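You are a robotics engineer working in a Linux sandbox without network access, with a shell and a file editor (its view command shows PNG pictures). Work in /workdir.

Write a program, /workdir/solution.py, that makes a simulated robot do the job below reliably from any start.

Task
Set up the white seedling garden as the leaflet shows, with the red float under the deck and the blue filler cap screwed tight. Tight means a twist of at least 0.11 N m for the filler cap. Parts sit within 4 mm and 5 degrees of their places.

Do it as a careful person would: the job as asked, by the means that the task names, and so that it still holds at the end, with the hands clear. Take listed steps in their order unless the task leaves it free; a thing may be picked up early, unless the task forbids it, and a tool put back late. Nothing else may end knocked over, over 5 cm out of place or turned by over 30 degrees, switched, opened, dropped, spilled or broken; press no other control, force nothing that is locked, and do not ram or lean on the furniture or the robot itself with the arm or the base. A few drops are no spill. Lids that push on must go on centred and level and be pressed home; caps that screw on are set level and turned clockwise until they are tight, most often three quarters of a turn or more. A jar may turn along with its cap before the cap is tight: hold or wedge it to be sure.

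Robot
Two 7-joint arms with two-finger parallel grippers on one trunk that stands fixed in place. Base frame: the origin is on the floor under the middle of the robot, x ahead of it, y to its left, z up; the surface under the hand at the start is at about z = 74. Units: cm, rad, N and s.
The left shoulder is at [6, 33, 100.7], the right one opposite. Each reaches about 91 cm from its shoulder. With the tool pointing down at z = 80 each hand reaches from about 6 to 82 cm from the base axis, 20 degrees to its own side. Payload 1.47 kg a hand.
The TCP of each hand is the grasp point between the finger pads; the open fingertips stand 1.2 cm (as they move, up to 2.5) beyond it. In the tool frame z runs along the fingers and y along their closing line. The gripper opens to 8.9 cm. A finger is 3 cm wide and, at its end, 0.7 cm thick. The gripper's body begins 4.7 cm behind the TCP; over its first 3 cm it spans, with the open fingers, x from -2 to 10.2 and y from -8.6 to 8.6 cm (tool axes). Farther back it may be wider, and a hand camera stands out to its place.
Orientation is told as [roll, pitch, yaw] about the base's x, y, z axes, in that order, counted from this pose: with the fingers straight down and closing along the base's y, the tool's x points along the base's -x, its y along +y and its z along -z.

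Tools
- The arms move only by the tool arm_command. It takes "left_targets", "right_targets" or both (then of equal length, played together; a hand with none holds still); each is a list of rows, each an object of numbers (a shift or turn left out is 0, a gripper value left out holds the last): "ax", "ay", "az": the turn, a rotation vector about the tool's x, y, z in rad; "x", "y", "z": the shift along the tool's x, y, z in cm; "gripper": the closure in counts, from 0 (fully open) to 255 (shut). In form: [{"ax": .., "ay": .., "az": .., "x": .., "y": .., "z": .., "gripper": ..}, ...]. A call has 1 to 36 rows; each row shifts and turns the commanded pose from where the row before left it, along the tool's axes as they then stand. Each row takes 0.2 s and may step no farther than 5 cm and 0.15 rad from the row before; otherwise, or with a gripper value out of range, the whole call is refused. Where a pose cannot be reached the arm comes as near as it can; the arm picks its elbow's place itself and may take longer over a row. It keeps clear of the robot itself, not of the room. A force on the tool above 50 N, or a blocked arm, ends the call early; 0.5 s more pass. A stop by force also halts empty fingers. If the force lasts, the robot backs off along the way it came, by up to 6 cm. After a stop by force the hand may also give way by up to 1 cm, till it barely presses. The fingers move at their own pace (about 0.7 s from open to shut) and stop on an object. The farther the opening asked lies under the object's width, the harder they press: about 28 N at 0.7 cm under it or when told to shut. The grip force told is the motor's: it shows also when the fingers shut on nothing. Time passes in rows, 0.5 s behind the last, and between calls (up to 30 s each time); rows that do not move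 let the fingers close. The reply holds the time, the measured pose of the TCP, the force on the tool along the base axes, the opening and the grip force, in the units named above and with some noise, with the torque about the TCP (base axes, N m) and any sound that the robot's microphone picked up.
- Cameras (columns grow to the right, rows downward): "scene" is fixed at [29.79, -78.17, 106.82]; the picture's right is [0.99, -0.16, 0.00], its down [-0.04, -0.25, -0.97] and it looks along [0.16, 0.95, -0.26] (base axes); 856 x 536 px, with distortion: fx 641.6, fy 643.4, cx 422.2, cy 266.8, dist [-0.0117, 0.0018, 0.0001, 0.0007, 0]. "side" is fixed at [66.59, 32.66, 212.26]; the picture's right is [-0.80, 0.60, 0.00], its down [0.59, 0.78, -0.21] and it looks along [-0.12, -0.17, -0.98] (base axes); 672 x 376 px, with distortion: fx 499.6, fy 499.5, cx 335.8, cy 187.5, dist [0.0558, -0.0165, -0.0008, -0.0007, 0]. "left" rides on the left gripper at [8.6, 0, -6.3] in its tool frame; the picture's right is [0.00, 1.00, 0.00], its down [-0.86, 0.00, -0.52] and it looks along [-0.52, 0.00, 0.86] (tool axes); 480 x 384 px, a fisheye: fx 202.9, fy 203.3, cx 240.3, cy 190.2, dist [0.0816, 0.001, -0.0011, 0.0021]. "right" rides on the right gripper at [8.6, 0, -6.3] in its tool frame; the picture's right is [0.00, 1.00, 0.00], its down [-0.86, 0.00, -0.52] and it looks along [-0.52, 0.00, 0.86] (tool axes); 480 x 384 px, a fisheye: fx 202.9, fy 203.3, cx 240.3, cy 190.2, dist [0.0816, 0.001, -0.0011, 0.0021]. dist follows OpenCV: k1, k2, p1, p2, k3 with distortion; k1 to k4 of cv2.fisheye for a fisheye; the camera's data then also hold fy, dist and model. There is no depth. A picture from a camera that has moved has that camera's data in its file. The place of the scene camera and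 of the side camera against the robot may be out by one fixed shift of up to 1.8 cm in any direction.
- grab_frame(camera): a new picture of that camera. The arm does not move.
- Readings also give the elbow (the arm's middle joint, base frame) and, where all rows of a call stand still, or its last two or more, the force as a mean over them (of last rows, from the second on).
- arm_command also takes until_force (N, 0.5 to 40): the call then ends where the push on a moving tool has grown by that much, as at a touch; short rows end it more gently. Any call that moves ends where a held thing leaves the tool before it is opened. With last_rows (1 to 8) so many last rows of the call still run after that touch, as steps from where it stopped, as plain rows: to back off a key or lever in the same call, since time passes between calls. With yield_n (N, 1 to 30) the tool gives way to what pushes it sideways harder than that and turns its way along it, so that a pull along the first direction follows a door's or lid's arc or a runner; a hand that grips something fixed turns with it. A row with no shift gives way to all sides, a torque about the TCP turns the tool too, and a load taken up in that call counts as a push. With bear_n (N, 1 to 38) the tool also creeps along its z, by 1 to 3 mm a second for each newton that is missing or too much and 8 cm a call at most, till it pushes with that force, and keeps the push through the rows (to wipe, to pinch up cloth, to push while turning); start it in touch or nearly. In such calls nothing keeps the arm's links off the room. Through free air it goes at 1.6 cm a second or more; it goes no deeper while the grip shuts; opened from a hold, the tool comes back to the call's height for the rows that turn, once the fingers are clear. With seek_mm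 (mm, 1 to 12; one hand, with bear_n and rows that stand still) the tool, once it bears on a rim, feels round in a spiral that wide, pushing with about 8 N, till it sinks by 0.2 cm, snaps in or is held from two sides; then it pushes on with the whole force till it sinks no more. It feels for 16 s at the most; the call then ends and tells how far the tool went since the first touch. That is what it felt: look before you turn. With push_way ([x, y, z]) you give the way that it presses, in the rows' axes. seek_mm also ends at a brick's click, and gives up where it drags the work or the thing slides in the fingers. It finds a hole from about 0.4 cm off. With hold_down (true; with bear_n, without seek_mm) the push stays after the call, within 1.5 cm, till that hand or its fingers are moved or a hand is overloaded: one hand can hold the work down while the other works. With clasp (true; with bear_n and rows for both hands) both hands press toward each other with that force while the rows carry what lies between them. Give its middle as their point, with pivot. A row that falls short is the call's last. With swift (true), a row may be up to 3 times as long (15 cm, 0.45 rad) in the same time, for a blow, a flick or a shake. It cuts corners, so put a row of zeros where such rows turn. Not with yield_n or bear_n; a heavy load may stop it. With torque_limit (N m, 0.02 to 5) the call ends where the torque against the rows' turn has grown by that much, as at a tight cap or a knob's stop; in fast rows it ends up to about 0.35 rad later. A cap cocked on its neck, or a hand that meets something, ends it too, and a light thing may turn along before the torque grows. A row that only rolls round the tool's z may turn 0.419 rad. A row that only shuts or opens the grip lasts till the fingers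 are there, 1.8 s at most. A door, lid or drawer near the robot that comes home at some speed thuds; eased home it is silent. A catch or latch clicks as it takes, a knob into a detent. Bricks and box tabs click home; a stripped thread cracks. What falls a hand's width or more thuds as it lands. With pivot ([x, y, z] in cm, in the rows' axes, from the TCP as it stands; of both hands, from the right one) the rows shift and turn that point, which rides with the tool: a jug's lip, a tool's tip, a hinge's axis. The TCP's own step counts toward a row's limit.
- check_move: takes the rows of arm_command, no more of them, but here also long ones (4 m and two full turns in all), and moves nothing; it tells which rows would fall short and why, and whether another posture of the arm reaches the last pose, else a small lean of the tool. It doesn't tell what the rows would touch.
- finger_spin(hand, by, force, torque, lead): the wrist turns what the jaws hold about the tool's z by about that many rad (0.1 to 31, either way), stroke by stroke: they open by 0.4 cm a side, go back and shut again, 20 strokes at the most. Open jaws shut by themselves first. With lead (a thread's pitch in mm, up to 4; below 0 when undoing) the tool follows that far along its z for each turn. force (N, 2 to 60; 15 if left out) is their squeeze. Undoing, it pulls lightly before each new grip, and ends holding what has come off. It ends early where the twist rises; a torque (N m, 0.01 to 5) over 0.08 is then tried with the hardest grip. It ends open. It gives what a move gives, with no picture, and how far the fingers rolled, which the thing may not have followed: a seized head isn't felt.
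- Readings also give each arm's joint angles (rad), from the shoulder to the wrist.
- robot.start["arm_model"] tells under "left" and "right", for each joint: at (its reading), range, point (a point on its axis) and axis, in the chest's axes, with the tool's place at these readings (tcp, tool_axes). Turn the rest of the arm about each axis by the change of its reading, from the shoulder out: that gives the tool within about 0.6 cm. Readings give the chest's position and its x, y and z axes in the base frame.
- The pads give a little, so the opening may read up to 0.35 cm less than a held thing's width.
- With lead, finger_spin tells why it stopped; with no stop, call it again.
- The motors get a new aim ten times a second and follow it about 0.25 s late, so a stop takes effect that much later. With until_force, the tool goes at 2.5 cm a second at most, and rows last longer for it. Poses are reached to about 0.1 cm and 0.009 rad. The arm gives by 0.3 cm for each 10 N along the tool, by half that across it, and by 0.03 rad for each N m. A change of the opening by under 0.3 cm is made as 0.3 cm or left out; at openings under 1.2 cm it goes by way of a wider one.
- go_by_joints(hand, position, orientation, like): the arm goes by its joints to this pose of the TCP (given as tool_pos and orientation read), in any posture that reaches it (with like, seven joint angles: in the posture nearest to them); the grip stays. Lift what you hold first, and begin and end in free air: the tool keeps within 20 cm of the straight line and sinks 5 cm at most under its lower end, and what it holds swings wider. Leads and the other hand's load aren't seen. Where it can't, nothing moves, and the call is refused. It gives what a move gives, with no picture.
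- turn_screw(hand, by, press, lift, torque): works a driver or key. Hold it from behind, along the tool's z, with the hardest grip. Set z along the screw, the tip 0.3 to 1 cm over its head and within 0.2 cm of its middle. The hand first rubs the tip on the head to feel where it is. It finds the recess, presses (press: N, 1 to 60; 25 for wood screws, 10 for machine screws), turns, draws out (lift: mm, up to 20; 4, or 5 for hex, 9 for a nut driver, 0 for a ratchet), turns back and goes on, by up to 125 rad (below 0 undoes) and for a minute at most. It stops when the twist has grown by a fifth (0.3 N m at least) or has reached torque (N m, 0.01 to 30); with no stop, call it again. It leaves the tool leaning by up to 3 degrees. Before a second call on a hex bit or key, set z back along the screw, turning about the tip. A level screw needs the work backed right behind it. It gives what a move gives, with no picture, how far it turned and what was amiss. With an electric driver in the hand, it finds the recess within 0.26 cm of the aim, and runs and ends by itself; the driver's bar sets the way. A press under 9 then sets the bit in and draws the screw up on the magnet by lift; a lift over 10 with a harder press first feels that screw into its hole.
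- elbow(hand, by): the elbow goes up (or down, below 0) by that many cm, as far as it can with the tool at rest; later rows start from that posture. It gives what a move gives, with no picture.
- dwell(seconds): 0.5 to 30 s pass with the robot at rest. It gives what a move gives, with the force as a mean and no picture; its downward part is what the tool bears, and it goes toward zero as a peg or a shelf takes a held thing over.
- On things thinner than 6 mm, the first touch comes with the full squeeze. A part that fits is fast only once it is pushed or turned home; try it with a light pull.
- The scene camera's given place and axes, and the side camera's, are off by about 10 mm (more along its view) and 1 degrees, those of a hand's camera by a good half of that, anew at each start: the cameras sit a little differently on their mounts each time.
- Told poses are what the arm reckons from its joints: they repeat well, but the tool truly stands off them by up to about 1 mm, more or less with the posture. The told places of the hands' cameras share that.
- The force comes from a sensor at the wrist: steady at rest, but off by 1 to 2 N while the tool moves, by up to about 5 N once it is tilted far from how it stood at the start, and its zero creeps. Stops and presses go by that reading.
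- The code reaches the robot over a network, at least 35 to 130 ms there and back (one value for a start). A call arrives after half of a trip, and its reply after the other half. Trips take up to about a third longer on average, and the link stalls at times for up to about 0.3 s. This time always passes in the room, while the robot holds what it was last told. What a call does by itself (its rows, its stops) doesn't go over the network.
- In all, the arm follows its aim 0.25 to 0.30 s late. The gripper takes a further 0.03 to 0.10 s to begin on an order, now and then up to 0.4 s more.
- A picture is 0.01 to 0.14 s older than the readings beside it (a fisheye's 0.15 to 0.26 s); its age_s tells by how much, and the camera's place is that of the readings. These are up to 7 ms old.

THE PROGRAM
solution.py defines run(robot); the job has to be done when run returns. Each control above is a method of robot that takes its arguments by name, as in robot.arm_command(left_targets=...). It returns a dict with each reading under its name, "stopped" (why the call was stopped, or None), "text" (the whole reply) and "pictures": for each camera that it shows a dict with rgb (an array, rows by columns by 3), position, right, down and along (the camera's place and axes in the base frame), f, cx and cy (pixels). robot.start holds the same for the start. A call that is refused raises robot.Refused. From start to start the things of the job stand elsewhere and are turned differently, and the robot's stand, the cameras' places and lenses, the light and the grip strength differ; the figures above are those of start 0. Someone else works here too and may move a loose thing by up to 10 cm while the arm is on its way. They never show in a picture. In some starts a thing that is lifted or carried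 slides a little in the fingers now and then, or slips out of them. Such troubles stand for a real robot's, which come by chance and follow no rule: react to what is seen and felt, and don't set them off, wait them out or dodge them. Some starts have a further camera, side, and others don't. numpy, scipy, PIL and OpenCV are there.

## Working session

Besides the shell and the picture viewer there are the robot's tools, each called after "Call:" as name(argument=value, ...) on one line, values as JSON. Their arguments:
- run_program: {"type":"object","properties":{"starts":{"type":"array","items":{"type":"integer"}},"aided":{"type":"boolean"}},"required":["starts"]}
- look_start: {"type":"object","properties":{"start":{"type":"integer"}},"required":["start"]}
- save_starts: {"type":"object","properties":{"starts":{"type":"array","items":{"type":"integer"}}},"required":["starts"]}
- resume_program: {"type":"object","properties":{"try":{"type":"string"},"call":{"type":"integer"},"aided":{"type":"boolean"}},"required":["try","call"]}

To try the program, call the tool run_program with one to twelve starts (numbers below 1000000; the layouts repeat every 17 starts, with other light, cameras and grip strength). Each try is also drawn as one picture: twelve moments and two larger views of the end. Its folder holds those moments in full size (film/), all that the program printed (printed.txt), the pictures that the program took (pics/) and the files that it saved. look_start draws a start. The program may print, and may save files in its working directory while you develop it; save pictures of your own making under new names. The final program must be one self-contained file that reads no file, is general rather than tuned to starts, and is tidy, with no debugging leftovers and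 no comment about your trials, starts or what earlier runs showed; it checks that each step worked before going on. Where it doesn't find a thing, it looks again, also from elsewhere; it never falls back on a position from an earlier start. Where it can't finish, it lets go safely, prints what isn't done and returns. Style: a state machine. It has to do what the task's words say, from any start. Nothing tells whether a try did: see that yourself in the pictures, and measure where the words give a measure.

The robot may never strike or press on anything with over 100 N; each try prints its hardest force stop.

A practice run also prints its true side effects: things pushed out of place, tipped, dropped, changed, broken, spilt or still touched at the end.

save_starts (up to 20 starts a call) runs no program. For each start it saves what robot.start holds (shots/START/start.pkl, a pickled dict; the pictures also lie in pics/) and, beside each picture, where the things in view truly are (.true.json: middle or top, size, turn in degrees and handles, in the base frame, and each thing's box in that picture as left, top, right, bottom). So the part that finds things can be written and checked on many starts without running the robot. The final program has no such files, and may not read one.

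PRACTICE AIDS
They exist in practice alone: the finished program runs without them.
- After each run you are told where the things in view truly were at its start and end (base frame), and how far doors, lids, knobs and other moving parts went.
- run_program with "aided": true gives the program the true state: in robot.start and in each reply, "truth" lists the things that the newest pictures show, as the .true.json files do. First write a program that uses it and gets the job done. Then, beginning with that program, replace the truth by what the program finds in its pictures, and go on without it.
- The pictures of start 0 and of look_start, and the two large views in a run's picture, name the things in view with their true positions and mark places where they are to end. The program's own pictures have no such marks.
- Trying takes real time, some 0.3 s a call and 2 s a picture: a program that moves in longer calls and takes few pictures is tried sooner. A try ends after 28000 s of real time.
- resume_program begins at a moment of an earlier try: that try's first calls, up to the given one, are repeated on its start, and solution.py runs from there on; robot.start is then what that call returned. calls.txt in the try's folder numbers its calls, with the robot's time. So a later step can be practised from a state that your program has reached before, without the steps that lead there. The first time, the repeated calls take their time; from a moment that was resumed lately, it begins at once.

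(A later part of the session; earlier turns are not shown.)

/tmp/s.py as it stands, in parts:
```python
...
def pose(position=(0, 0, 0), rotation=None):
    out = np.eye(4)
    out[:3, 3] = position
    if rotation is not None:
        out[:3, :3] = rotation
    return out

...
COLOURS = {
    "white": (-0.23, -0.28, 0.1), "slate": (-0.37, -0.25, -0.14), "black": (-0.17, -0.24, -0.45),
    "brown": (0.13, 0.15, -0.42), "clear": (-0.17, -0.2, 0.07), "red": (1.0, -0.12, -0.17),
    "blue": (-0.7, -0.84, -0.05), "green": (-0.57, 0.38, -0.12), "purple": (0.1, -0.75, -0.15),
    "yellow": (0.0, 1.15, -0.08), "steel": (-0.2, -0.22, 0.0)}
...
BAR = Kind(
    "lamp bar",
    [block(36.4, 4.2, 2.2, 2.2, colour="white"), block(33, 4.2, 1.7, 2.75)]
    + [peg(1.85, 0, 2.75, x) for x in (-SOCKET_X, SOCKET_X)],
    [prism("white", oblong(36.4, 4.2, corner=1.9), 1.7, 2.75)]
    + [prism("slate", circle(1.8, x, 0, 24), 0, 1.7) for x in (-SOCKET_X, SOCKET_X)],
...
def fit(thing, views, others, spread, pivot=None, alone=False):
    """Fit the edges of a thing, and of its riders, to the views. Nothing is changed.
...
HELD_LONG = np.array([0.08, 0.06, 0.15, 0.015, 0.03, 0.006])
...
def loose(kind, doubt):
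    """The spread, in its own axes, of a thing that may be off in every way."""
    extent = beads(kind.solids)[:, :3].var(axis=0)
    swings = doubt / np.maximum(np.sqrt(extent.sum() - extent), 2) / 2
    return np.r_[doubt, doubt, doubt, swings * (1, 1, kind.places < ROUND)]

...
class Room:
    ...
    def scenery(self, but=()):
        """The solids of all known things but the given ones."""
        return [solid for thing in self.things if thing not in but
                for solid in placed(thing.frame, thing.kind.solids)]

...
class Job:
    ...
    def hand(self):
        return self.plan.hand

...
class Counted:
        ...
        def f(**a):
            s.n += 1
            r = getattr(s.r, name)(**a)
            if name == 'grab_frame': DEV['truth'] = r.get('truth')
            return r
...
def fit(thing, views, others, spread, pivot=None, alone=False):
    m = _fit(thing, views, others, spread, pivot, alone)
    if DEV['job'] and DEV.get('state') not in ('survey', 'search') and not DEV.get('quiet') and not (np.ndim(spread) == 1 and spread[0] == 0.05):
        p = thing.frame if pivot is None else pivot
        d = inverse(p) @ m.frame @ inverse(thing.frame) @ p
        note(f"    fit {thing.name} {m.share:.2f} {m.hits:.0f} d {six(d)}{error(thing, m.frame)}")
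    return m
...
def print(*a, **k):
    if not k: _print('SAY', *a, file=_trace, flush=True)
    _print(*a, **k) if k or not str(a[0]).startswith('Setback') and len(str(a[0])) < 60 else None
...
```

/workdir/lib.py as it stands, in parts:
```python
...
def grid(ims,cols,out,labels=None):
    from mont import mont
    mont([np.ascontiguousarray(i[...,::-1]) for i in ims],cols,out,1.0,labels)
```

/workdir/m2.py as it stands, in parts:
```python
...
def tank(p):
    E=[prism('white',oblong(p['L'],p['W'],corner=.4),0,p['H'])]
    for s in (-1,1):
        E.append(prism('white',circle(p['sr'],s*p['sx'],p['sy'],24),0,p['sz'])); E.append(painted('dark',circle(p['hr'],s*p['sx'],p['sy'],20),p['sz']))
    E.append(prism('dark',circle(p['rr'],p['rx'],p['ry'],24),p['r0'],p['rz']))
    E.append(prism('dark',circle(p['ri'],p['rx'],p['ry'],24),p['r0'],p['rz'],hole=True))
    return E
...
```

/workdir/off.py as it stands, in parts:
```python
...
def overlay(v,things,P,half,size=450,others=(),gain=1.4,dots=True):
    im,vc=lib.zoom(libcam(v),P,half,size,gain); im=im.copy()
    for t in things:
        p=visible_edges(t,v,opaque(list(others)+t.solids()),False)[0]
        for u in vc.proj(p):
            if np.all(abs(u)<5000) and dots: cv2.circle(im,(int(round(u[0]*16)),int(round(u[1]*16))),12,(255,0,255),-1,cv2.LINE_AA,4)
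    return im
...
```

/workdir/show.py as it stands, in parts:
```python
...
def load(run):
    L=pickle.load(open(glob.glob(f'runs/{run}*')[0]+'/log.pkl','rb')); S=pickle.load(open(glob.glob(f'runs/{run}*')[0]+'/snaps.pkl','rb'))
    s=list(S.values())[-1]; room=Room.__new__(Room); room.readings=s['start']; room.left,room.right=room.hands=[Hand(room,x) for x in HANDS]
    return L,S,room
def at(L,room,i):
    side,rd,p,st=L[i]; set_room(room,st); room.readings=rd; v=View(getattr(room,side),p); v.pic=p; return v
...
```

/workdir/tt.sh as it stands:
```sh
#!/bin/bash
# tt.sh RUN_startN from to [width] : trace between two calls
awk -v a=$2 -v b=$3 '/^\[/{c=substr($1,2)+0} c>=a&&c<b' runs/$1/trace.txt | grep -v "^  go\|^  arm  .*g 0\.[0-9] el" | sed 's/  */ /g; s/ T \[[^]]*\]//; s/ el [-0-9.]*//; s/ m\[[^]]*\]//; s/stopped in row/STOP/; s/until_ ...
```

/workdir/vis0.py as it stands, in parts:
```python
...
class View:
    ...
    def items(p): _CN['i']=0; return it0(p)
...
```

Call:
run_program(starts=[211,212,213,214,215,216,217,218], aided=true)

```text
start 211: the program ran to its end; ended at 519 s after 340 calls; force stops 0; side effects: none; picture: runs/045_start211/film.png
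truly, at the start (base frame, cm): garden tank middle [51.8, -9.8, 77.5], turned -86.0 degrees; level float middle [32.2, -36.8, 78.1], turned -26.0 degrees; garden deck middle [28.8, -13.9, 75.1], turned -89.0 degrees; net cup middle [23.2, 21.9, 76.5], turned -30.0 degrees; seedling plug middle [24.2, 7.1, 76.6], turned 22.0 degrees; clear dome middle [32.6, 12.7, 76.3], turned 173.0 degrees; kale marker middle [44.6, -37.8, 77.5], turned -84.0 degrees; net cup middle [47.0, 16.5, 76.5], turned -113.0 degrees; seedling plug middle [76.5, 18.6, 76.6], turned 75.0 degrees; clear dome middle [36.1, 24.0, 76.3], turned 157.0 degrees; basil marker middle [49.6, -37.3, 77.5], turned -84.0 degrees; net cup middle [52.5, 27.4, 76.5], turned 123.0 degrees; seedling plug middle [67.9, 28.3, 76.6], turned 134.0 degrees; clear dome middle [57.6, 35.9, 76.3], turned 8.0 degrees; chard marker middle [39.7, -38.3, 77.5], turned -84.0 degrees; lamp post middle [55.9, -33.9, 83.5], turned -84.0 degrees
truly, at the end (base frame, cm): garden tank middle [51.8, -9.8, 77.5], turned -86.0 degrees; level float middle [52.3, 2.4, 78.7], turned -38.0 degrees; garden deck middle [51.9, -9.8, 81.1], turned -86.0 degrees; net cup middle [23.2, 21.9, 76.5], turned -30.0 degrees; seedling plug middle [24.2, 7.1, 76.6], turned 22.0 degrees; clear dome middle [32.6, 12.7, 76.3], turned 173.0 degrees; kale marker middle [44.6, -37.8, 77.5], turned -84.0 degrees; net cup middle [47.0, 16.5, 76.5], turned -113.0 degrees; seedling plug middle [76.5, 18.6, 76.6], turned 75.0 degrees; clear dome middle [36.1, 24.0, 76.3], turned 157.0 degrees; basil marker middle [49.6, -37.3, 77.5], turned -84.0 degrees; net cup middle [52.5, 27.4, 76.5], turned 123.0 degrees; seedling plug middle [67.9, 28.3, 76.6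], turned 134.0 degrees; clear dome middle [57.6, 35.9, 76.3], turned 8.0 degrees; chard marker middle [39.7, -38.3, 77.5], turned -84.0 degrees; lamp post middle [52.8, -26.1, 85.5], turned -71.0 degrees
The garden is set up.

start 212: the program ran to its end; ended at 594 s after 384 calls; force stops 0; side effects: none; picture: runs/045_start212/film.png
truly, at the start (base frame, cm): garden tank middle [64.6, -6.9, 77.5], turned -91.0 degrees; level float middle [46.4, -31.0, 78.1], turned 65.0 degrees; garden deck middle [42.3, -5.5, 75.1], turned -90.0 degrees; net cup middle [46.4, 18.4, 76.5], turned 6.0 degrees; seedling plug middle [45.0, 25.2, 76.6], turned 8.0 degrees; clear dome middle [42.7, 36.8, 76.3], turned -149.0 degrees; kale marker middle [57.0, -34.5, 77.5], turned -89.0 degrees; net cup middle [62.3, 21.5, 76.5], turned -140.0 degrees; seedling plug middle [39.1, 26.4, 76.6], turned -36.0 degrees; clear dome middle [78.3, 28.5, 76.3], turned 18.0 degrees; basil marker middle [62.0, -34.4, 77.5], turned -89.0 degrees; net cup middle [51.5, 42.6, 76.5], turned -88.0 degrees; seedling plug middle [58.0, 34.1, 76.6], turned 71.0 degrees; clear dome middle [84.3, 37.8, 76.3], turned -96.0 degrees; chard marker middle [52.0, -34.5, 77.5], turned -89.0 degrees; lamp post middle [68.5, -31.5, 83.5], turned -89.0 degrees
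truly, at the end (base frame, cm): garden tank middle [64.6, -6.9, 77.5], turned -91.0 degrees; level float middle [65.9, 5.2, 78.7], turned 49.0 degrees; garden deck middle [64.5, -6.9, 81.1], turned -91.0 degrees; net cup middle [46.4, 18.4, 76.5], turned 6.0 degrees; seedling plug middle [45.0, 25.2, 76.6], turned 8.0 degrees; clear dome middle [42.7, 36.8, 76.3], turned -149.0 degrees; kale marker middle [56.9, -34.4, 77.5], turned -89.0 degrees; net cup middle [62.3, 21.5, 76.5], turned -140.0 degrees; seedling plug middle [39.1, 26.4, 76.6], turned -36.0 degrees; clear dome middle [78.3, 28.5, 76.3], turned 18.0 degrees; basil marker middle [61.9, -34.4, 77.5], turned -89.0 degrees; net cup middle [51.5, 42.6, 76.5], turned -88.0 degrees; seedling plug middle [58.0, 34.1, 76.6], turned 71.0 degrees; clear dome middle [84.3, 37.8, 76.3], turned -96.0 degrees; chard marker middle [51.9, -34.5, 77.5], turned -89.0 degrees; lamp post middle [64.4, -23.2, 85.5], turned -75.0 degrees
The garden is set up.

start 213: the program ran to its end; ended at 671 s after 423 calls; force stops 0; side effects: none; picture: runs/045_start213/film.png
truly, at the start (base frame, cm): garden tank middle [56.8, -7.5, 77.5], turned -93.0 degrees; level float middle [30.8, -29.3, 78.1], turned 46.0 degrees; garden deck middle [34.5, -10.0, 75.1], turned -90.0 degrees; net cup middle [28.7, 16.0, 76.5], turned -47.0 degrees; seedling plug middle [32.5, 23.6, 76.6], turned -145.0 degrees; clear dome middle [47.9, 22.6, 76.3], turned -111.0 degrees; kale marker middle [49.0, -37.7, 77.5], turned -90.0 degrees; net cup middle [45.5, 14.0, 76.5], turned -90.0 degrees; seedling plug middle [37.1, 14.1, 76.6], turned -168.0 degrees; clear dome middle [47.8, 39.3, 76.3], turned -32.0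 degrees; basil marker middle [54.0, -37.8, 77.5], turned -90.0 degrees; net cup middle [73.6, 33.3, 76.5], turned -16.0 degrees; seedling plug middle [55.4, 36.3, 76.6], turned -73.0 degrees; clear dome middle [58.0, 17.2, 76.3], turned 90.0 degrees; chard marker middle [44.0, -37.7, 77.5], turned -90.0 degrees; lamp post middle [60.6, -35.1, 83.5], turned -90.0 degrees
truly, at the end (base frame, cm): garden tank middle [56.8, -7.6, 77.5], turned -93.0 degrees; level float middle [58.5, 4.6, 78.7], turned 116.0 degrees; garden deck middle [56.8, -7.6, 81.1], turned -93.0 degrees; net cup middle [28.7, 16.0, 76.5], turned -47.0 degrees; seedling plug middle [32.5, 23.6, 76.6], turned -145.0 degrees; clear dome middle [47.9, 22.6, 76.3], turned -111.0 degrees; kale marker middle [49.0, -37.7, 77.5], turned -90.0 degrees; net cup middle [45.5, 14.0, 76.5], turned -90.0 degrees; seedling plug middle [37.1, 14.1, 76.6], turned -168.0 degrees; clear dome middle [47.8, 39.3, 76.3], turned -32.0 degrees; basil marker middle [54.0, -37.8, 77.5], turned -90.0 degrees; net cup middle [73.6, 33.3, 76.5], turned -16.0 degrees; seedling plug middle [55.4, 36.3, 76.6], turned -73.0 degrees; clear dome middle [58.0, 17.2, 76.3], turned 90.0 degrees; chard marker middle [44.0, -37.7, 77.5], turned -90.0 degrees; lamp post middle [56.1, -23.9, 85.5], turned -78.0 degrees
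The garden is set up.

start 214: the program ran to its end; ended at 660 s after 436 calls; force stops 0; side effects: none; picture: runs/045_start214/film.png
truly, at the start (base frame, cm): garden tank middle [63.3, -11.2, 77.5], turned -84.0 degrees; level float middle [39.1, -40.2, 78.1], turned 135.0 degrees; garden deck middle [38.7, -7.1, 75.1], turned -89.0 degrees; net cup middle [35.3, 16.5, 76.5], turned 53.0 degrees; seedling plug middle [44.0, 14.4, 76.6], turned -88.0 degrees; clear dome middle [39.0, 36.0, 76.3], turned 127.0 degrees; kale marker middle [52.9, -38.5, 77.5], turned -80.0 degrees; net cup middle [49.1, 26.0, 76.5], turned -172.0 degrees; seedling plug middle [50.0, 33.7, 76.6], turned -68.0 degrees; clear dome middle [75.5, 34.4, 76.3], turned -46.0 degrees; basil marker middle [57.8, -37.6, 77.5], turned -80.0 degrees; net cup middle [58.0, 16.6, 76.5], turned 5.0 degrees; seedling plug middle [67.5, 21.0, 76.6], turned -15.0 degrees; clear dome middle [62.5, 28.3, 76.3], turned 39.0 degrees; chard marker middle [47.9, -39.4, 77.5], turned -80.0 degrees; lamp post middle [63.8, -33.8, 83.5], turned -80.0 degrees
truly, at the end (base frame, cm): garden tank middle [63.0, -11.1, 77.5], turned -86.0 degrees; level float middle [63.3, 1.1, 78.7], turned -57.0 degrees; garden deck middle [63.0, -11.1, 81.1], turned -86.0 degrees; net cup middle [35.3, 16.5, 76.5], turned 53.0 degrees; seedling plug middle [44.0, 14.4, 76.6], turned -88.0 degrees; clear dome middle [39.0, 36.0, 76.3], turned 127.0 degrees; kale marker middle [52.9, -38.5, 77.5], turned -80.0 degrees; net cup middle [49.1, 26.0, 76.5], turned -172.0 degrees; seedling plug middle [50.0, 33.7, 76.6], turned -68.0 degrees; clear dome middle [75.5, 34.4, 76.3], turned -46.0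 degrees; basil marker middle [57.8, -37.6, 77.5], turned -80.0 degrees; net cup middle [58.0, 16.6, 76.5], turned 5.0 degrees; seedling plug middle [67.5, 21.0, 76.6], turned -15.0 degrees; clear dome middle [62.5, 28.3, 76.3], turned 39.0 degrees; chard marker middle [47.9, -39.3, 77.5], turned -80.0 degrees; lamp post middle [64.0, -27.3, 85.5], turned -72.0 degrees
The garden is set up.

start 215: the program ran to its end; ended at 1295 s after 643 calls; force stops 0; side effects: none; picture: runs/045_start215/film.png
truly, at the start (base frame, cm): garden tank middle [68.5, 5.6, 77.5], turned -85.0 degrees; level float middle [47.8, -23.5, 78.1], turned -86.0 degrees; garden deck middle [44.0, 0.0, 75.1], turned 88.0 degrees; net cup middle [70.9, 29.6, 76.5], turned -70.0 degrees; seedling plug middle [65.7, 44.8, 76.6], turned 165.0 degrees; clear dome middle [51.2, 44.1, 76.3], turned 73.0 degrees; kale marker middle [58.6, -22.2, 77.5], turned -85.0 degrees; net cup middle [42.6, 28.0, 76.5], turned -80.0 degrees; seedling plug middle [44.4, 20.9, 76.6], turned -165.0 degrees; clear dome middle [41.3, 40.3, 76.3], turned 61.0 degrees; basil marker middle [63.6, -21.7, 77.5], turned -85.0 degrees; net cup middle [72.4, 52.9, 76.5], turned 92.0 degrees; seedling plug middle [52.6, 32.2, 76.6], turned 17.0 degrees; clear dome middle [57.6, 52.4, 76.3], turned 107.0 degrees; chard marker middle [53.6, -22.6, 77.5], turned -85.0 degrees; lamp post middle [69.9, -18.5, 83.5], turned -85.0 degrees
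truly, at the end (base frame, cm): garden tank middle [68.5, 5.6, 77.5], turned -85.0 degrees; level float middle [68.7, 17.8, 78.7], turned -66.0 degrees; garden deck middle [68.5, 5.6, 81.1], turned -85.0 degrees; net cup middle [70.9, 29.6, 76.5], turned -70.0 degrees; seedling plug middle [65.7, 44.8, 76.6], turned 165.0 degrees; clear dome middle [51.2, 44.1, 76.3], turned 73.0 degrees; kale marker middle [58.6, -22.2, 77.5], turned -85.0 degrees; net cup middle [42.6, 28.0, 76.5], turned -80.0 degrees; seedling plug middle [44.4, 20.9, 76.6], turned -165.0 degrees; clear dome middle [41.3, 40.3, 76.3], turned 61.0 degrees; basil marker middle [63.6, -21.7, 77.5], turned -85.0 degrees; net cup middle [72.4, 52.9, 76.5], turned 92.0 degrees; seedling plug middle [52.6, 32.2, 76.6], turned 17.0 degrees; clear dome middle [57.6, 52.4, 76.3], turned 107.0 degrees; chard marker middle [53.6, -22.6, 77.5], turned -85.0 degrees; lamp post middle [69.8, -10.6, 85.5], turned -85.0 degrees
The lamp bar is nowhere to be seen.
Not done: lamp bar

start 216: the program ran to its end; ended at 792 s after 480 calls; force stops 0; side effects: none; picture: runs/045_start216/film.png
truly, at the start (base frame, cm): garden tank middle [70.8, -5.8, 77.5], turned -91.0 degrees; level float middle [45.0, -33.5, 78.1], turned -44.0 degrees; garden deck middle [47.2, -5.0, 75.1], turned -89.0 degrees; net cup middle [51.3, 21.4, 76.5], turned -20.0 degrees; seedling plug middle [53.7, 39.5, 76.6], turned 63.0 degrees; clear dome middle [56.0, 31.7, 76.3], turned 50.0 degrees; kale marker middle [57.5, -32.8, 77.5], turned -80.0 degrees; net cup middle [88.9, 27.5, 76.5], turned -84.0 degrees; seedling plug middle [82.2, 21.0, 76.6], turned -158.0 degrees; clear dome middle [62.9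, 42.1, 76.3], turned -177.0 degrees; basil marker middle [62.4, -31.9, 77.5], turned -80.0 degrees; net cup middle [69.2, 18.6, 76.5], turned 145.0 degrees; seedling plug middle [66.6, 28.4, 76.6], turned 19.0 degrees; clear dome middle [71.0, 40.8, 76.3], turned -152.0 degrees; chard marker middle [52.6, -33.7, 77.5], turned -80.0 degrees; lamp post middle [68.4, -28.1, 83.5], turned -80.0 degrees
truly, at the end (base frame, cm): garden tank middle [70.8, -5.8, 77.5], turned -91.0 degrees; level float middle [72.3, 6.4, 78.7], turned -75.0 degrees; garden deck middle [70.8, -5.7, 81.1], turned -91.0 degrees; net cup middle [51.3, 21.4, 76.5], turned -20.0 degrees; seedling plug middle [53.7, 39.5, 76.6], turned 63.0 degrees; clear dome middle [56.0, 31.7, 76.3], turned 50.0 degrees; kale marker middle [57.5, -32.8, 77.5], turned -80.0 degrees; net cup middle [88.9, 27.5, 76.5], turned -84.0 degrees; seedling plug middle [82.2, 21.0, 76.6], turned -158.0 degrees; clear dome middle [62.9, 42.1, 76.3], turned -177.0 degrees; basil marker middle [62.4, -31.9, 77.5], turned -80.0 degrees; net cup middle [69.2, 18.6, 76.5], turned 145.0 degrees; seedling plug middle [66.6, 28.4, 76.6], turned 19.0 degrees; clear dome middle [71.0, 40.8, 76.3], turned -152.0 degrees; chard marker middle [52.6, -33.7, 77.5], turned -80.0 degrees; lamp post middle [70.6, -22.0, 85.5], turned -76.0 degrees
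Not done: lamp bar

start 217: the program ran to its end; ended at 383 s after 197 calls; force stops 0; side effects: none; picture: runs/045_start217/film.png
truly, at the start (base frame, cm): garden tank middle [72.6, 2.5, 77.5], turned -85.0 degrees; level float middle [53.5, -24.4, 78.1], turned -87.0 degrees; garden deck middle [48.3, 3.7, 75.1], turned -88.0 degrees; net cup middle [47.2, 26.6, 76.5], turned -141.0 degrees; seedling plug middle [66.0, 41.0, 76.6], turned 90.0 degrees; clear dome middle [73.6, 41.1, 76.3], turned 150.0 degrees; kale marker middle [63.7, -23.1, 77.5], turned -93.0 degrees; net cup middle [46.6, 40.2, 76.5], turned 103.0 degrees; seedling plug middle [72.4, 33.2, 76.6], turned 74.0 degrees; clear dome middle [61.9, 32.3, 76.3], turned 98.0 degrees; basil marker middle [68.7, -23.4, 77.5], turned -93.0 degrees; net cup middle [71.1, 55.3, 76.5], turned 172.0 degrees; seedling plug middle [44.4, 49.4, 76.6], turned -149.0 degrees; clear dome middle [81.6, 42.7, 76.3], turned 95.0 degrees; chard marker middle [58.7, -22.8, 77.5], turned -93.0 degrees; lamp post middle [75.4, -21.1, 83.5], turned -93.0 degrees
truly, at the end (base frame, cm): garden tank middle [72.6, 2.5, 77.5], turned -85.0 degrees; level float middle [72.8, 14.8, 78.7], turned -142.0 degrees; garden deck middle [65.0, 2.8, 79.1], turned -85.0 degrees; net cup middle [47.2, 26.6, 76.5], turned -141.0 degrees; seedling plug middle [66.0, 41.0, 76.6], turned 90.0 degrees; clear dome middle [73.6, 41.1, 76.3], turned 150.0 degrees; kale marker middle [63.7, -23.1, 77.5], turned -93.0 degrees; net cup middle [46.6, 40.2, 76.5], turned 103.0 degrees; seedling plug middle [72.4, 33.2, 76.6], turned 74.0 degrees; clear dome middle [61.9, 32.3, 76.3], turned 98.0 degrees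; basil marker middle [68.7, -23.4, 77.5], turned -93.0 degrees; net cup middle [71.1, 55.3, 76.5], turned 172.0 degrees; seedling plug middle [44.4, 49.4, 76.6], turned -149.0 degrees; clear dome middle [81.6, 42.7, 76.3], turned 95.0 degrees; chard marker middle [58.7, -22.8, 77.5], turned -93.0 degrees; lamp post middle [75.4, -21.1, 83.5], turned -93.0 degrees
The deck is nowhere to be seen.

start 218: the program ran to its end; ended at 709 s after 418 calls; force stops 0; side effects: none; picture: runs/045_start218/film.png
truly, at the start (base frame, cm): garden tank middle [67.0, -8.3, 77.5], turned -96.0 degrees; level float middle [49.6, -39.1, 78.1], turned -54.0 degrees; garden deck middle [43.4, -3.2, 75.1], turned -87.0 degrees; net cup middle [42.4, 19.5, 76.5], turned 170.0 degrees; seedling plug middle [88.9, 15.9, 76.6], turned -39.0 degrees; clear dome middle [50.6, 37.8, 76.3], turned -143.0 degrees; kale marker middle [59.8, -36.3, 77.5], turned -95.0 degrees; net cup middle [55.6, 27.1, 76.5], turned 86.0 degrees; seedling plug middle [47.0, 28.2, 76.6], turned 122.0 degrees; clear dome middle [60.5, 37.7, 76.3], turned 93.0 degrees; basil marker middle [64.7, -36.7, 77.5], turned -95.0 degrees; net cup middle [76.1, 15.9, 76.5], turned -85.0 degrees; seedling plug middle [55.4, 17.2, 76.6], turned -25.0 degrees; clear dome middle [79.9, 29.5, 76.3], turned 152.0 degrees; chard marker middle [54.8, -35.9, 77.5], turned -95.0 degrees; lamp post middle [71.5, -34.5, 83.5], turned -95.0 degrees
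truly, at the end (base frame, cm): garden tank middle [67.0, -8.3, 77.5], turned -96.0 degrees; level float middle [69.4, 3.7, 78.7], turned -89.0 degrees; garden deck middle [66.9, -8.3, 81.1], turned -96.0 degrees; net cup middle [42.4, 19.5, 76.5], turned 170.0 degrees; seedling plug middle [88.9, 15.9, 76.6], turned -39.0 degrees; clear dome middle [50.6, 37.8, 76.3], turned -143.0 degrees; kale marker middle [59.8, -36.3, 77.5], turned -95.0 degrees; net cup middle [55.6, 27.1, 76.5], turned 86.0 degrees; seedling plug middle [47.0, 28.2, 76.6], turned 122.0 degrees; clear dome middle [60.5, 37.7, 76.3], turned 93.0 degrees; basil marker middle [64.8, -36.7, 77.5], turned -95.0 degrees; net cup middle [76.1, 15.9, 76.5], turned -85.0 degrees; seedling plug middle [55.4, 17.2, 76.6], turned -25.0 degrees; clear dome middle [79.9, 29.5, 76.3], turned 152.0 degrees; chard marker middle [54.8, -35.9, 77.5], turned -95.0 degrees; lamp post middle [65.4, -24.5, 85.5], turned -81.0 degrees
Not done: lamp bar
```

```bash
cd /workdir && ./sum.py 045 | grep -v "fit \|HOOK plan\|heard\|lost its load" | cut -c1-140 | awk '/^==/{n=0} n++<13'; grep -l "leant\|hardest" runs/045_*/trace.txt; cat > t11.py <<'EOF'
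from z1 import *
ims=[];lab=[]
for run,key in (('045_start215','lamp bar'),('045_start216','lamp bar'),('045_start218','lamp bar'),('045_start217','deck')):
    L,S,room=load(run); T=open(f'runs/{run}/trace.txt').read().split('HOOK drop '+key)[1]
    pics=[int(x) for x in re.findall(r'  pic (\d+)',T)][:3]
    for i in pics:
        v=at(L,room,i); ims.append(overlay(v,[],room.tank.middle-(4,0,0),24,330,[],1.1)); lab.append(f'{run[-3:]}:{i}')
lib.grid(ims,3,'v/a.png',lab)
EOF
python3 t11.py
```

```text
== 045_start211
  103 CARR p28 deck right tilt 0.15: HOOK drop deck at [33.38 -13.19 86.47] speed 9
  108 SEAR p34 deck right tilt 0.15: PIN deck True [32.87 -13.56 76.2] lean 0.28 e [-0. -0.1 0.]
  260 CARR p63 lamp bar right tilt 0.00: HOOK drop lamp bar at [40.8 -10.14 86.58] speed 4
  265 SEAR p69 lamp bar right tilt 0.00: PIN lamp bar True [41.23 -9.9 75.8] lean 0.00
  289 DRAW lamp bar right tilt 0.00 DRAW
  339 FINI p81 lamp bar right tilt 0.00: SAY The garden is set up.
== 045_start212
  103 CARR p28 deck right tilt 0.15: HOOK drop deck at [46.58 -5.67 85.58] speed 9
  108 SEAR p34 deck right tilt 0.15: PIN deck True [46.32 -6.28 74.75] lean 0.00 e [-0.1 0. -0.]
  142 GRAS p38 deck right tilt 0.15: SAY Setback: the deck isn't where it was
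  147 SEAR p44 deck right tilt 0.15: PIN deck True [41.86 -1.63 74.75] lean 0.00 e [-0. -0. 0.]
  288 DRAW lamp bar right tilt 0.00 DRAW
  315 CARR p75 lamp bar right tilt 0.00: HOOK drop lamp bar at [51.52 -2.25 88.09] speed 8
  320 SEAR p81 lamp bar right tilt 0.00: PIN lamp bar True [52.86 -2.16 75.8] lean 0.00
  383 FINI p91 lamp bar right tilt 0.00: SAY The garden is set up.
== 045_start213
  94 GRAS p27 deck right tilt 0.15: SAY Setback: the deck isn't where it was
  99 SEAR p33 deck right tilt 0.15: PIN deck True [31.87 -19.75 74.75] lean 0.00 e [-0. -0.1 0.]
  138 CARR p38 deck right tilt 0.30: HOOK drop deck at [55.1 -8.51 86.8] speed 4
  147 SEAR p44 deck right tilt 0.30: PIN deck True [52.98 -8.33 81.73] lean 0.00 e [-0. -0.2 -0.]
  302 CARR p73 lamp bar right tilt 0.00: HOOK drop lamp bar at [47.67 -8.57 91.82] speed 9
  307 SEAR p78 lamp bar right tilt 0.00: PIN lamp bar True [48.55 -8.16 75.8] lean 0.00
  307 SEAR p81 lamp bar right tilt 0.00: PIN net cup True [28.64 15.76 77.21] lean 0.00 e [-0.1 -0.2 0.]
  307 SEAR p84 lamp bar right tilt 0.00: PIN net cup True [45.43 13.77 77.21] lean 0.00 e [-0.1 -0.2 0.]
  307 SEAR p90 lamp bar right tilt 0.00: PIN net cup True [73.5 33.22 77.21] lean 0.00 e [-0.1 -0.1 0.]
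  372 DRAW lamp bar left tilt 0.00 DRAW
  422 FINI p102 lamp bar right tilt 0.00: SAY The garden is set up.
== 045_start214
  63 SEAR p24 float right tilt 0.00: PIN float True [35.1 -42.31 74.86] lean 1.71 e [-0. 0.1 -0.]
  110 PUT_DOWN float right tilt 1.11 ASIDE
  115 SEAR p32 float right tilt 1.11 ASIDE: PIN float True [38.94 24.9 78.09] lean 0.00 e [0. 0.1 0.]
  191 CARR p45 deck right tilt 0.15: HOOK drop deck at [52.79 -9.35 87.3] speed 8
  198 SEAR p51 deck right tilt 0.15: PIN deck True [52.42 -9.14 76.93] lean 0.41 e [0.1 0.1 -0.1]
  282 AIM p65 post float right tilt 0.15: SAY Setback: the post seems to have slid in the fingers
  285 EXAMINE post float right tilt 0.15
  367 CARR p85 lamp bar right tilt 0.00: HOOK drop lamp bar at [50.25 -8.11 88.] speed 7
  372 SEAR p91 lamp bar right tilt 0.00: PIN lamp bar True [51.32 -8.02 75.8] lean 0.00
  435 FINI p101 lamp bar right tilt 0.15: SAY The garden is set up.
== 045_start215
  104 CARR p28 deck left tilt 0.15: HOOK drop deck at [46.08 0.61 85.64] speed 5
  109 SEAR p34 deck left tilt 0.15: PIN deck True [47.61 0.79 74.75] lean 0.00 e [0. 0.1 0.]
  138 GRAS p38 deck left tilt 0.15: SAY Setback: the deck isn't where it was
  143 SEAR p44 deck left tilt 0.15: PIN deck True [44.29 -7.66 74.75] lean 0.00 e [-0. 0. 0.]
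  298 CARR p73 lamp bar left tilt 0.15: HOOK drop lamp bar at [60.88 7.24 93.89] speed 7
  304 SEAR p79 lamp bar left tilt 0.15: PIN lamp bar True [57.92 6.74 74.96] lean 0.41
  325 CHOO p79 lamp bar left tilt 0.15: SAY No hand has a way to take the lamp bar from where it seems to be.
  325 SEAR p86 lamp bar left tilt 0.15: PIN lamp bar False [88.44 59.28 75.8] lean 0.00
  325 SEAR p90 lamp bar left tilt 0.15: PIN lamp bar False [81.31 -70.09 75.8] lean 0.00
  325 SEAR p105 lamp bar left tilt 0.15: PIN lamp bar True [57.76 2.93 74.78] lean 0.25
  412 CHOO p105 lamp bar left tilt 0.15: SAY No hand has a way to take the lamp bar from where it seems to be.
  412 SEAR p112 lamp bar left tilt 0.15: PIN lamp bar True [82.29 -70.13 74.81] lean 0.08
== 045_start216
  104 CARR p28 deck right tilt 0.15: HOOK drop deck at [52.86 -5.28 85.44] speed 12
  109 SEAR p34 deck right tilt 0.15: PIN deck True [53.35 -5.04 76.42] lean 0.33 e [0. -0. 0.1]
  220 AIM p54 post cap right tilt 0.00: SAY Setback: the post seems to have slid in the fingers
  223 EXAMINE post cap right tilt 0.00
  274 CARR p67 lamp bar right tilt 0.30: HOOK drop lamp bar at [60.95 -4.06 88.12] speed 8
  279 SEAR p73 lamp bar right tilt 0.30: PIN lamp bar True [61.26 -4.54 75.8] lean 0.00
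  304 DRAW lamp bar right tilt 0.00 DRAW
  335 AIM p81 lamp bar right tilt 0.38: SAY Setback: the lamp bar seems to have slid in the fingers
  338 EXAMINE lamp bar right tilt 0.38
  357 PUT_DOWN lamp bar right tilt 0.38
  362 SEAR p91 lamp bar right tilt 0.38: PIN lamp bar True [56.82 -4.56 75.8] lean 0.00
  405 AIM p97 lamp bar right tilt 0.38: SAY Setback: the lamp bar seems to have slid in the fingers
== 045_start217
  65 AIM p19 float right tilt 0.52: SAY Setback: the float seems to have slid in the fingers
  68 EXAMINE float right tilt 0.52
  117 CARR p32 deck left tilt 0.15: HOOK drop deck at [69.26 2.66 86.83] speed 7
  125 SEAR p54 deck left tilt 0.15: SAY The deck is nowhere to be seen.
  196 FINI p54 deck left tilt 0.15: SAY Not done: deck, post at the float's end, post at the cap's end, lamp bar
== 045_start218
  104 CARR p28 deck right tilt 0.15: HOOK drop deck at [44.84 -3.39 85.67] speed 5
  109 SEAR p34 deck right tilt 0.15: PIN deck True [44.49 -3.37 74.75] lean 0.00 e [-0.1 0. 0.]
  266 CARR p63 lamp bar right tilt 0.00: HOOK drop lamp bar at [57.02 -8.21 89.77] speed 7
  271 SEAR p69 lamp bar right tilt 0.00: PIN lamp bar True [51.7 -9.46 74.82] lean 0.42
  294 CHOO p69 lamp bar right tilt 0.00: SAY No hand has a way to take the lamp bar from where it seems to be.
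  294 SEAR p75 lamp bar right tilt 0.00: PIN lamp bar True [81.32 -58.52 75.8] lean 0.00
  313 CHOO p75 lamp bar right tilt 0.00: SAY No hand has a way to take the lamp bar from where it seems to be.
  313 SEAR p81 lamp bar right tilt 0.00: PIN lamp bar True [69.74 -12.23 80.82] lean 0.29
  331 CHOO p81 lamp bar right tilt 0.00: SAY No hand has a way to take the lamp bar from where it seems to be.
  331 SEAR p85 lamp bar right tilt 0.00: PIN lamp bar True [81.17 -71.35 75.8] lean 0.00
  346 CHOO p85 lamp bar right tilt 0.00: SAY No hand has a way to take the lamp bar from where it seems to be.
  346 SEAR p92 lamp bar right tilt 0.00: PIN lamp bar False [78.41 -10.56 78.14] lean 0.22
```

View /workdir/v/a.png

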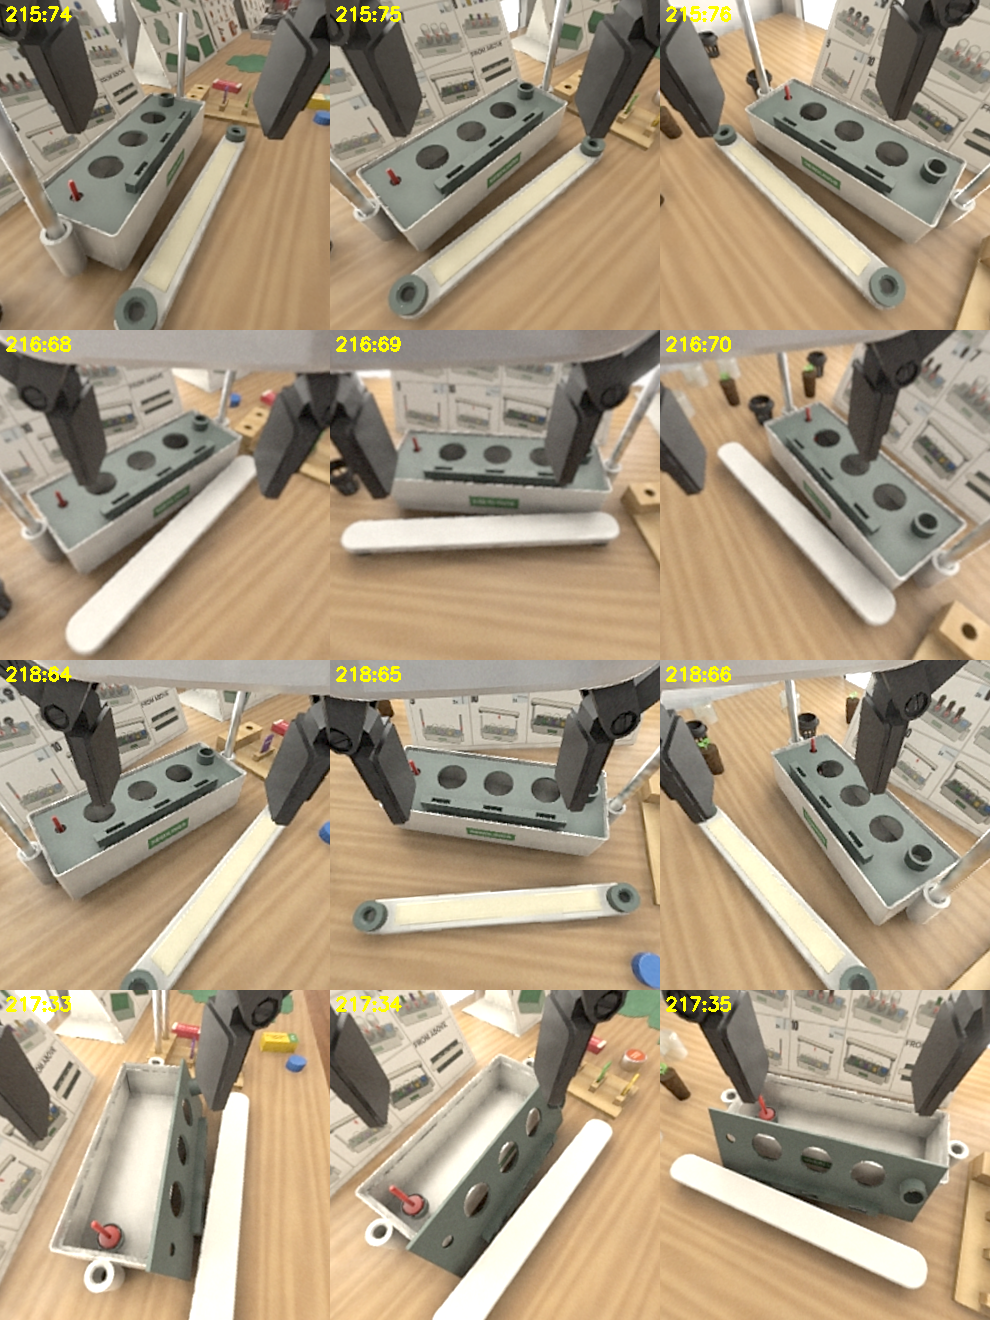

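```bash
cd /workdir && ./tt.sh 045_start216 322 480 150 | grep -v "^ pic\|find" | head -70; cat t9.py
```

```text
[331] CARRY t=538
[335] AIM t=542
 fit lamp bar 0.31 40 d [ 0.01 -0.07 0.06 0.43 -0.1 -0.1 ]
 best lamp bar 0.35 40 d [ 2.63 -0.07 -0.94 0.43 0.33 -0.09] lean 0.01
SAY Setback: the lamp bar seems to have slid in the fingers
[337] RECOVER t=544
 arm {'uf': 8} [70.97,-6.46,104.16] F [-0.1,0.3,-1.4] w 4.2 g 27.8 2.3s 
[338] EXAMINE t=546
 fit lamp bar 0.37 249 d [ 0.05 -0.09 -0.06 0.02 -0.06 -0.14]
 best lamp bar 0.37 249 d [ 0.06 -0.09 -0.06 0.03 -0.06 -0.13] lean 0.00
 fit tank 0.77 1296 d [-0.02 -0.05 -0. 0. 0. 0.25] e [ 0.1 -0. 0. ]
[353] CARRY t=572
[357] PUT_DOWN t=581
 arm [56.75,-4.97,81.26] F [-0.3,0.1,-2.0] w 4.2 g 27.4 1.2s 
 arm {'uf': 4.0} [56.81,-4.97,78.19] F [-0.1,0.0,-0.2] w 4.2 g 27.1 3.3s STOP 13d): the force on the tool changed by as much as was asked; the
 arm [56.78,-5.04,78.19] F [-0.2,0.3,0.1] w 4.2 g 27.1 0.9s 
[362] CHOOSE t=589
[362] SEARCH t=589
 best lamp bar 0.89 598 d [-0.09 0.46 0.44 18.8 0.21 -0.3 ] lean 0.33
 best lamp bar 0.89 602 d [-0.09 0.52 0.44 18.93 0.19 -0.27] lean 0.33
 best lamp bar 0.54 141 d [ -1.78 -28.75 -0.63 -2.35 -3.52 -7. ] lean 0.08
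 best lamp bar 0.38 178 d [33.93 14.24 -1.16 16.94 -0.22 -7.15] lean 0.29
 best lamp bar 0.84 566 d [-0.09 0.72 0.57 19.84 0.6 -0.47] lean 0.34
 best lamp bar 0.47 103 d [ -1.55 -31.13 4.18 28.17 -11.13 -10.74] lean 0.53
 best lamp bar 0.35 96 d [ -6.26 -28.93 3.96 9.28 5.37 -13.47] lean 0.18
 best lamp bar 0.45 89 d [ 45.06 -10.66 6.53 28.63 -5.73 -76.17] lean 0.47
 best lamp bar 0.62 86 d [ 41.92 -47.26 7.94 0.51 -0.27 -42.58] lean 0.01
 best lamp bar 0.48 94 d [ 36.72 -43.53 7.97 3.66 5.9 -43.98] lean 0.12
 best lamp bar 0.83 1085 d [ 0. 0.08 0.09 1.01 -0. 0.08] lean 0.35
 best lamp bar 0.81 1023 d [ 0.05 0.01 -0.42 -30.64 -4.08 -177.24] lean 0.00
 PIN lamp bar True [56.82 -4.56 75.8 ] lean 0.00 
[381] CHOOSE t=628
[381] APPROACH t=628 lamp bar [56.82 -4.56] right tilt 0.38
 fit tank 0.75 900 d [ 0.02 0.03 -0. 0. 0. -0.22] e [ 0.1 -0.1 0. ]
 fit lamp bar 0.96 150 d [ 0.06 0.04 0. 0. 0. -0.17]
[391] GRASP t=645
 arm {'uf': 4.0} [56.82,-5.1,81.76] F [-0.2,0.1,0.0] w 5.24 g 0.0 2.2s 
 fit lamp bar 0.95 296 d [ 0.02 -0.01 0. 0. 0. -0.02]
 arm {'uf': 4.0} [56.84,-5.06,78.21] F [-0.1,0.2,0.1] w 5.24 g 0.0 2.3s 
 fit lamp bar 0.91 423 d [0.03 0. 0. 0. 0. 0.03]
 arm [56.9,-5.0,78.27] F [0.1,0.2,-0.2] w 4.2 g 27.9 1.6s 
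 arm [56.92,-4.99,87.2] F [0.2,-0.2,-1.3] w 4.2 g 27.6 1.5s 
[401] CARRY t=657
[405] AIM t=662
 fit lamp bar 0.31 40 d [ 0.01 -0.06 0.09 0.41 -0.27 -0.05]
 best lamp bar 0.34 39 d [ 2.65 -0.05 -0.91 0.36 0.15 -0.03] lean 0.01
SAY Setback: the lamp bar seems to have slid in the fingers
[407] RECOVER t=663
 arm {'uf': 8} [70.96,-6.42,104.31] F [-0.1,0.3,-1.5] w 4.2 g 27.2 2.5s 
[408] EXAMINE t=666
 fit lamp bar 0.40 272 d [ 0.06 -0.06 -0.03 0.06 0.03 -0.08]
 best lamp bar 0.40 272 d [ 0.06 -0.06 -0.03 0.07 0.03 -0.08] lean 0.00
 fit tank 0.78 1305 d [-0.02 -0.05 -0. 0. 0. 0.23] e [ 0.1 -0. 0. ]
[422] CARRY t=691
[426] PUT_DOWN t=701
 arm [56.9,-5.07,81.34] F [-0.1,0.1,-1.5] w 4.2 g 27.7 1.1s 
 arm {'uf': 4.0} [56.91,-4.97,78.27] F [-0.5,0.7,0.8] w 4.2 g 27.4 3.3s STOP 13d): the force on the tool changed by as much as was asked; the
 arm [56.88,-5.02,78.29] F [-0.4,0.3,-1.7] w 4.2 g 27.0 0.9s 
[431] CHOOSE t=709
[431] SEARCH t=709
 best lamp bar 0.89 590 d [-0.12 0.41 0.41 19.22 0.01 -0.26] lean 0.33
 best lamp bar 0.89 597 d [-0.12 0.55 0.42 19.18 0. -0.23] lean 0.33
 best lamp bar 0.49 129 d [ -1.6 -28.6 -0.6 -3.73 -3.41 -7.24] lean 0.09
 best lamp bar 0.44 106 d [ -5.53 -26.34 -0.08 21.96 2.6 -13.78] lean 0.38
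 best lamp bar 0.87 587 d [-0.06 0.64 0.45 19.5 -0.02 -0.2 ] lean 0.34
 best lamp bar 0.45 101 d [ -1.58 -30.9 4.17 27.05 -10.81 -10.29] lean 0.51
 best lamp bar 0.34 76 d [ -5.13 -29.94 3.97 13.56 -9.44 -8.49] lean 0.29
 best lamp bar 0.42 82 d [ 45.37 -10.06 6.73 32.72 -8.28 -75.22] lean 0.54
 best lamp bar 0.44 92 d [ 37.49 -42.22 7.43 21.48 0.65 -45.2 ] lean 0.36
 best lamp bar 0.44 122 d [ -2.9 -31.8 5.74 -26.44 -6.72 -12.38] lean 0.48
"""t9.py half run_start:pic:name[:n] ... zoomed overlays from several runs (name '-' = whole picture; half may be given per item as :hN)"""
from show import *
ims=[]; C={}; labels=[]
for a in sys.argv[2:]:
    run,i,name,*o=a.split(':'); run=run.replace('_','_start'); half=next((float(x[1:]) for x in o if x[0]=='h'),float(sys.argv[1]))
    if run not in C: C[run]=load(run)
    L,S,room=C[run]; v=at(L,room,int(i)); labels.append(a[4:])
    if name=='-': ims.append(cv2.resize(whole(v,room,'n' not in o)[:,72:648],(400,400),interpolation=cv2.INTER_AREA)); continue
    t=min([t for t in room.things if t.name.startswith(name)],key=lambda t:norm(t.frame[:3,3]-v.hand.frame[:3,3])); P=carry(t.frame,np.vstack([e.points for e in t.kind.edges]).mean(0))
    ims.append(overlay(v,[t],P,half,400,room.scenery(t.group()),1.2,'n' not in o))
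lib.grid(ims,min(4,len(ims)),'v/a.png',labels)
```

```bash
cd /workdir && python3 t9.py 20 045_216:81:- 045_216:81:-:n 045_216:82:- 045_216:83:- 045_216:84:- 045_216:85:- 045_216:83:lamp 045_216:84:lamp; grep -h -A2 "AIM" runs/04[0-5]*/trace.txt | grep "fit lamp" | awk '{print $4}' | sort -n | head -20 | tr '\n' ' '
```

```text
0.27 0.27 0.28 0.28 0.31 0.31 0.31 0.33 0.33 0.35 0.35 0.39 0.41 0.43 0.43 0.44 0.45 0.46 0.48 0.57 
```

View /workdir/v/a.png

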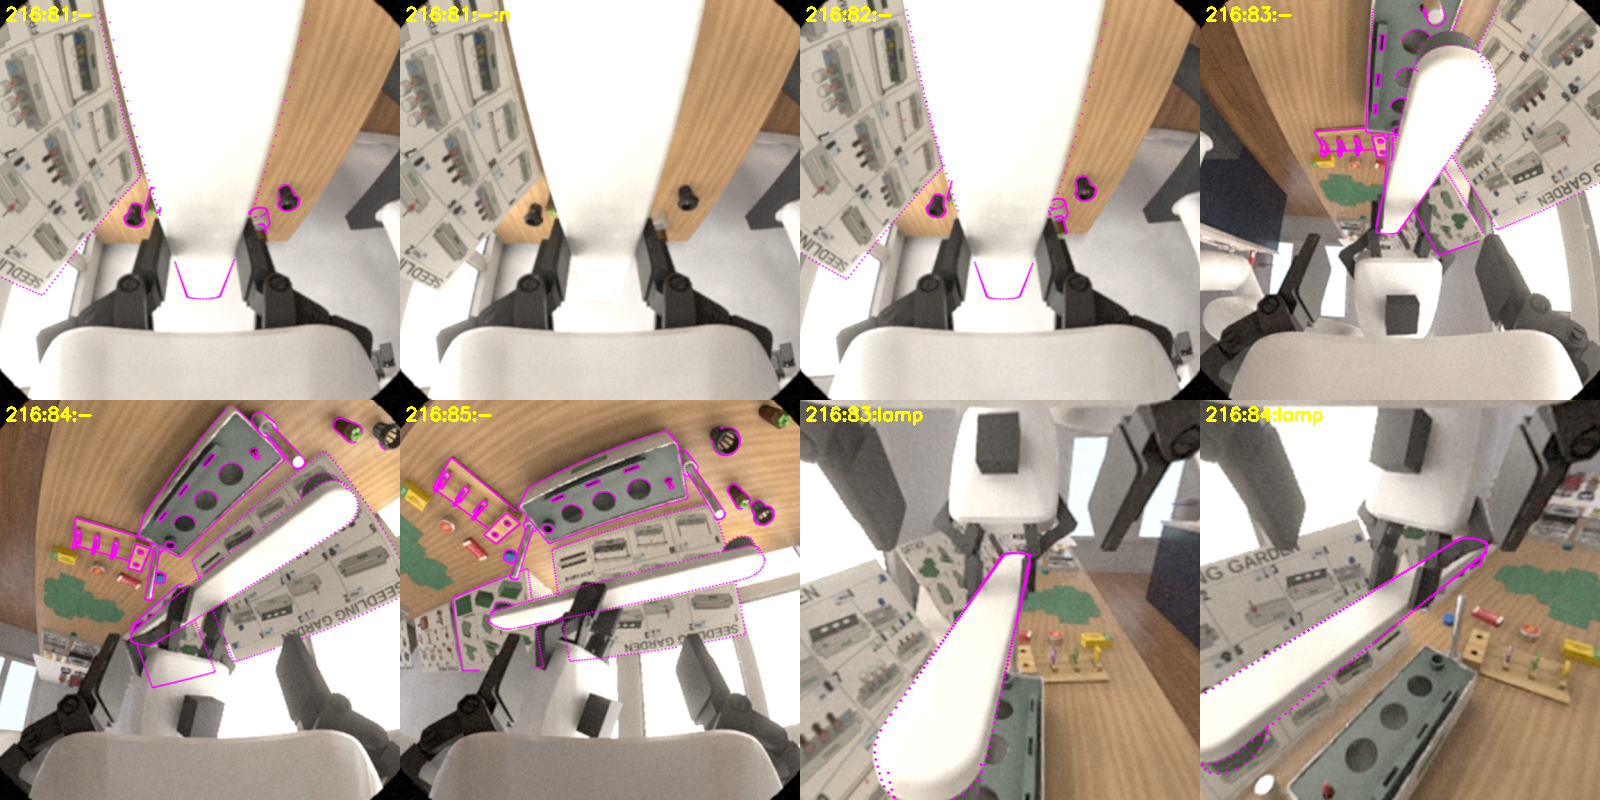

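```bash
cd /workdir && cat > a15.py <<'EOF'
"""the bar's share for several edge colours"""
from show import *
import re,collections
COLOURS['b2']=(-0.25,-0.33,0.2); COLOURS['b3']=(-0.25,-0.33,0.3); COLOURS['b4']=(-0.25,-0.33,0.45)
R=collections.defaultdict(list)
for d in sorted(sum((glob.glob(f'runs/{a}*') for a in sys.argv[1:]),[])):
    T=open(d+'/trace.txt').read()
    if 'garden is set up' not in T or 'HOOK' in T: continue
    L,S,room=load(d[5:]); state=None; part=None; groups=[]
    for l in T.split('\n'):
        m=re.match(r'\[\d+\] ([A-Z]+) t=\d+ ?(.*)',l)
        if m:
            state=m[1]
            if state=='APPROACH': part=m[2]
            if part and part.startswith('lamp') and state in('GRASP','AIM','CHECK'): groups.append((state,[]))
            else: groups.append((None,[]))
        if l.startswith('  pic') and groups: groups[-1][1].append(int(l.split()[1]))
    for state,pics in groups:
        if not state or not pics: continue
        if state!='CHECK': pics=pics[-1:]
        views=[at(L,room,i) for i in pics]
        bar=[t for t in room.things if t.kind is BAR][0]; o=room.scenery([bar]) if state!='AIM' else []
        row=[]; f=bar.frame
        for c in 'white','b2','b3','b4':
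            BAR.edges[0].colour=c
            bar.frame=f; m=fit(bar,views,o,HELD_LONG if state=='AIM' else loose(BAR,.06),views[0].hand.frame if state=='AIM' else pose(bar.middle,f[:3,:3]))
            bar.frame=f@pose((0,.5,.5)); m2=fit(bar,views,o,loose(BAR,.02),pose(bar.middle,f[:3,:3]))
            row+=[m.share,m2.share]
        R[state].append(row)
for k,v in R.items():
    v=np.array(v); print(k,len(v)); print(np.percentile(v[:,0::2],[0,5,25,50],axis=0).T.round(2).tolist()); print('  off',np.percentile(v[:,1::2],[50,95],axis=0).T.round(2).tolist())
EOF
time python3 a15.py 032 040 043 044
```

```text
GRASP 45
[[0.81, 0.88, 0.94, 0.95], [0.83, 0.89, 0.94, 0.95], [0.83, 0.89, 0.94, 0.95], [0.83, 0.89, 0.94, 0.95]]
  off [[0.02, 0.07], [0.03, 0.16], [0.03, 0.16], [0.02, 0.14]]
AIM 51
[[0.22, 0.28, 0.59, 0.81], [0.27, 0.47, 0.84, 0.92], [0.74, 0.81, 0.9, 0.93], [0.76, 0.81, 0.9, 0.93]]
  off [[0.05, 0.2], [0.04, 0.19], [0.05, 0.19], [0.05, 0.2]]
CHECK 45
[[0.39, 0.43, 0.47, 0.51], [0.57, 0.64, 0.7, 0.71], [0.63, 0.68, 0.71, 0.72], [0.63, 0.67, 0.7, 0.72]]
  off [[0.13, 0.25], [0.23, 0.38], [0.23, 0.4], [0.23, 0.4]]
real	0m43.486s
user	1m7.178s
sys	0m3.223s
```

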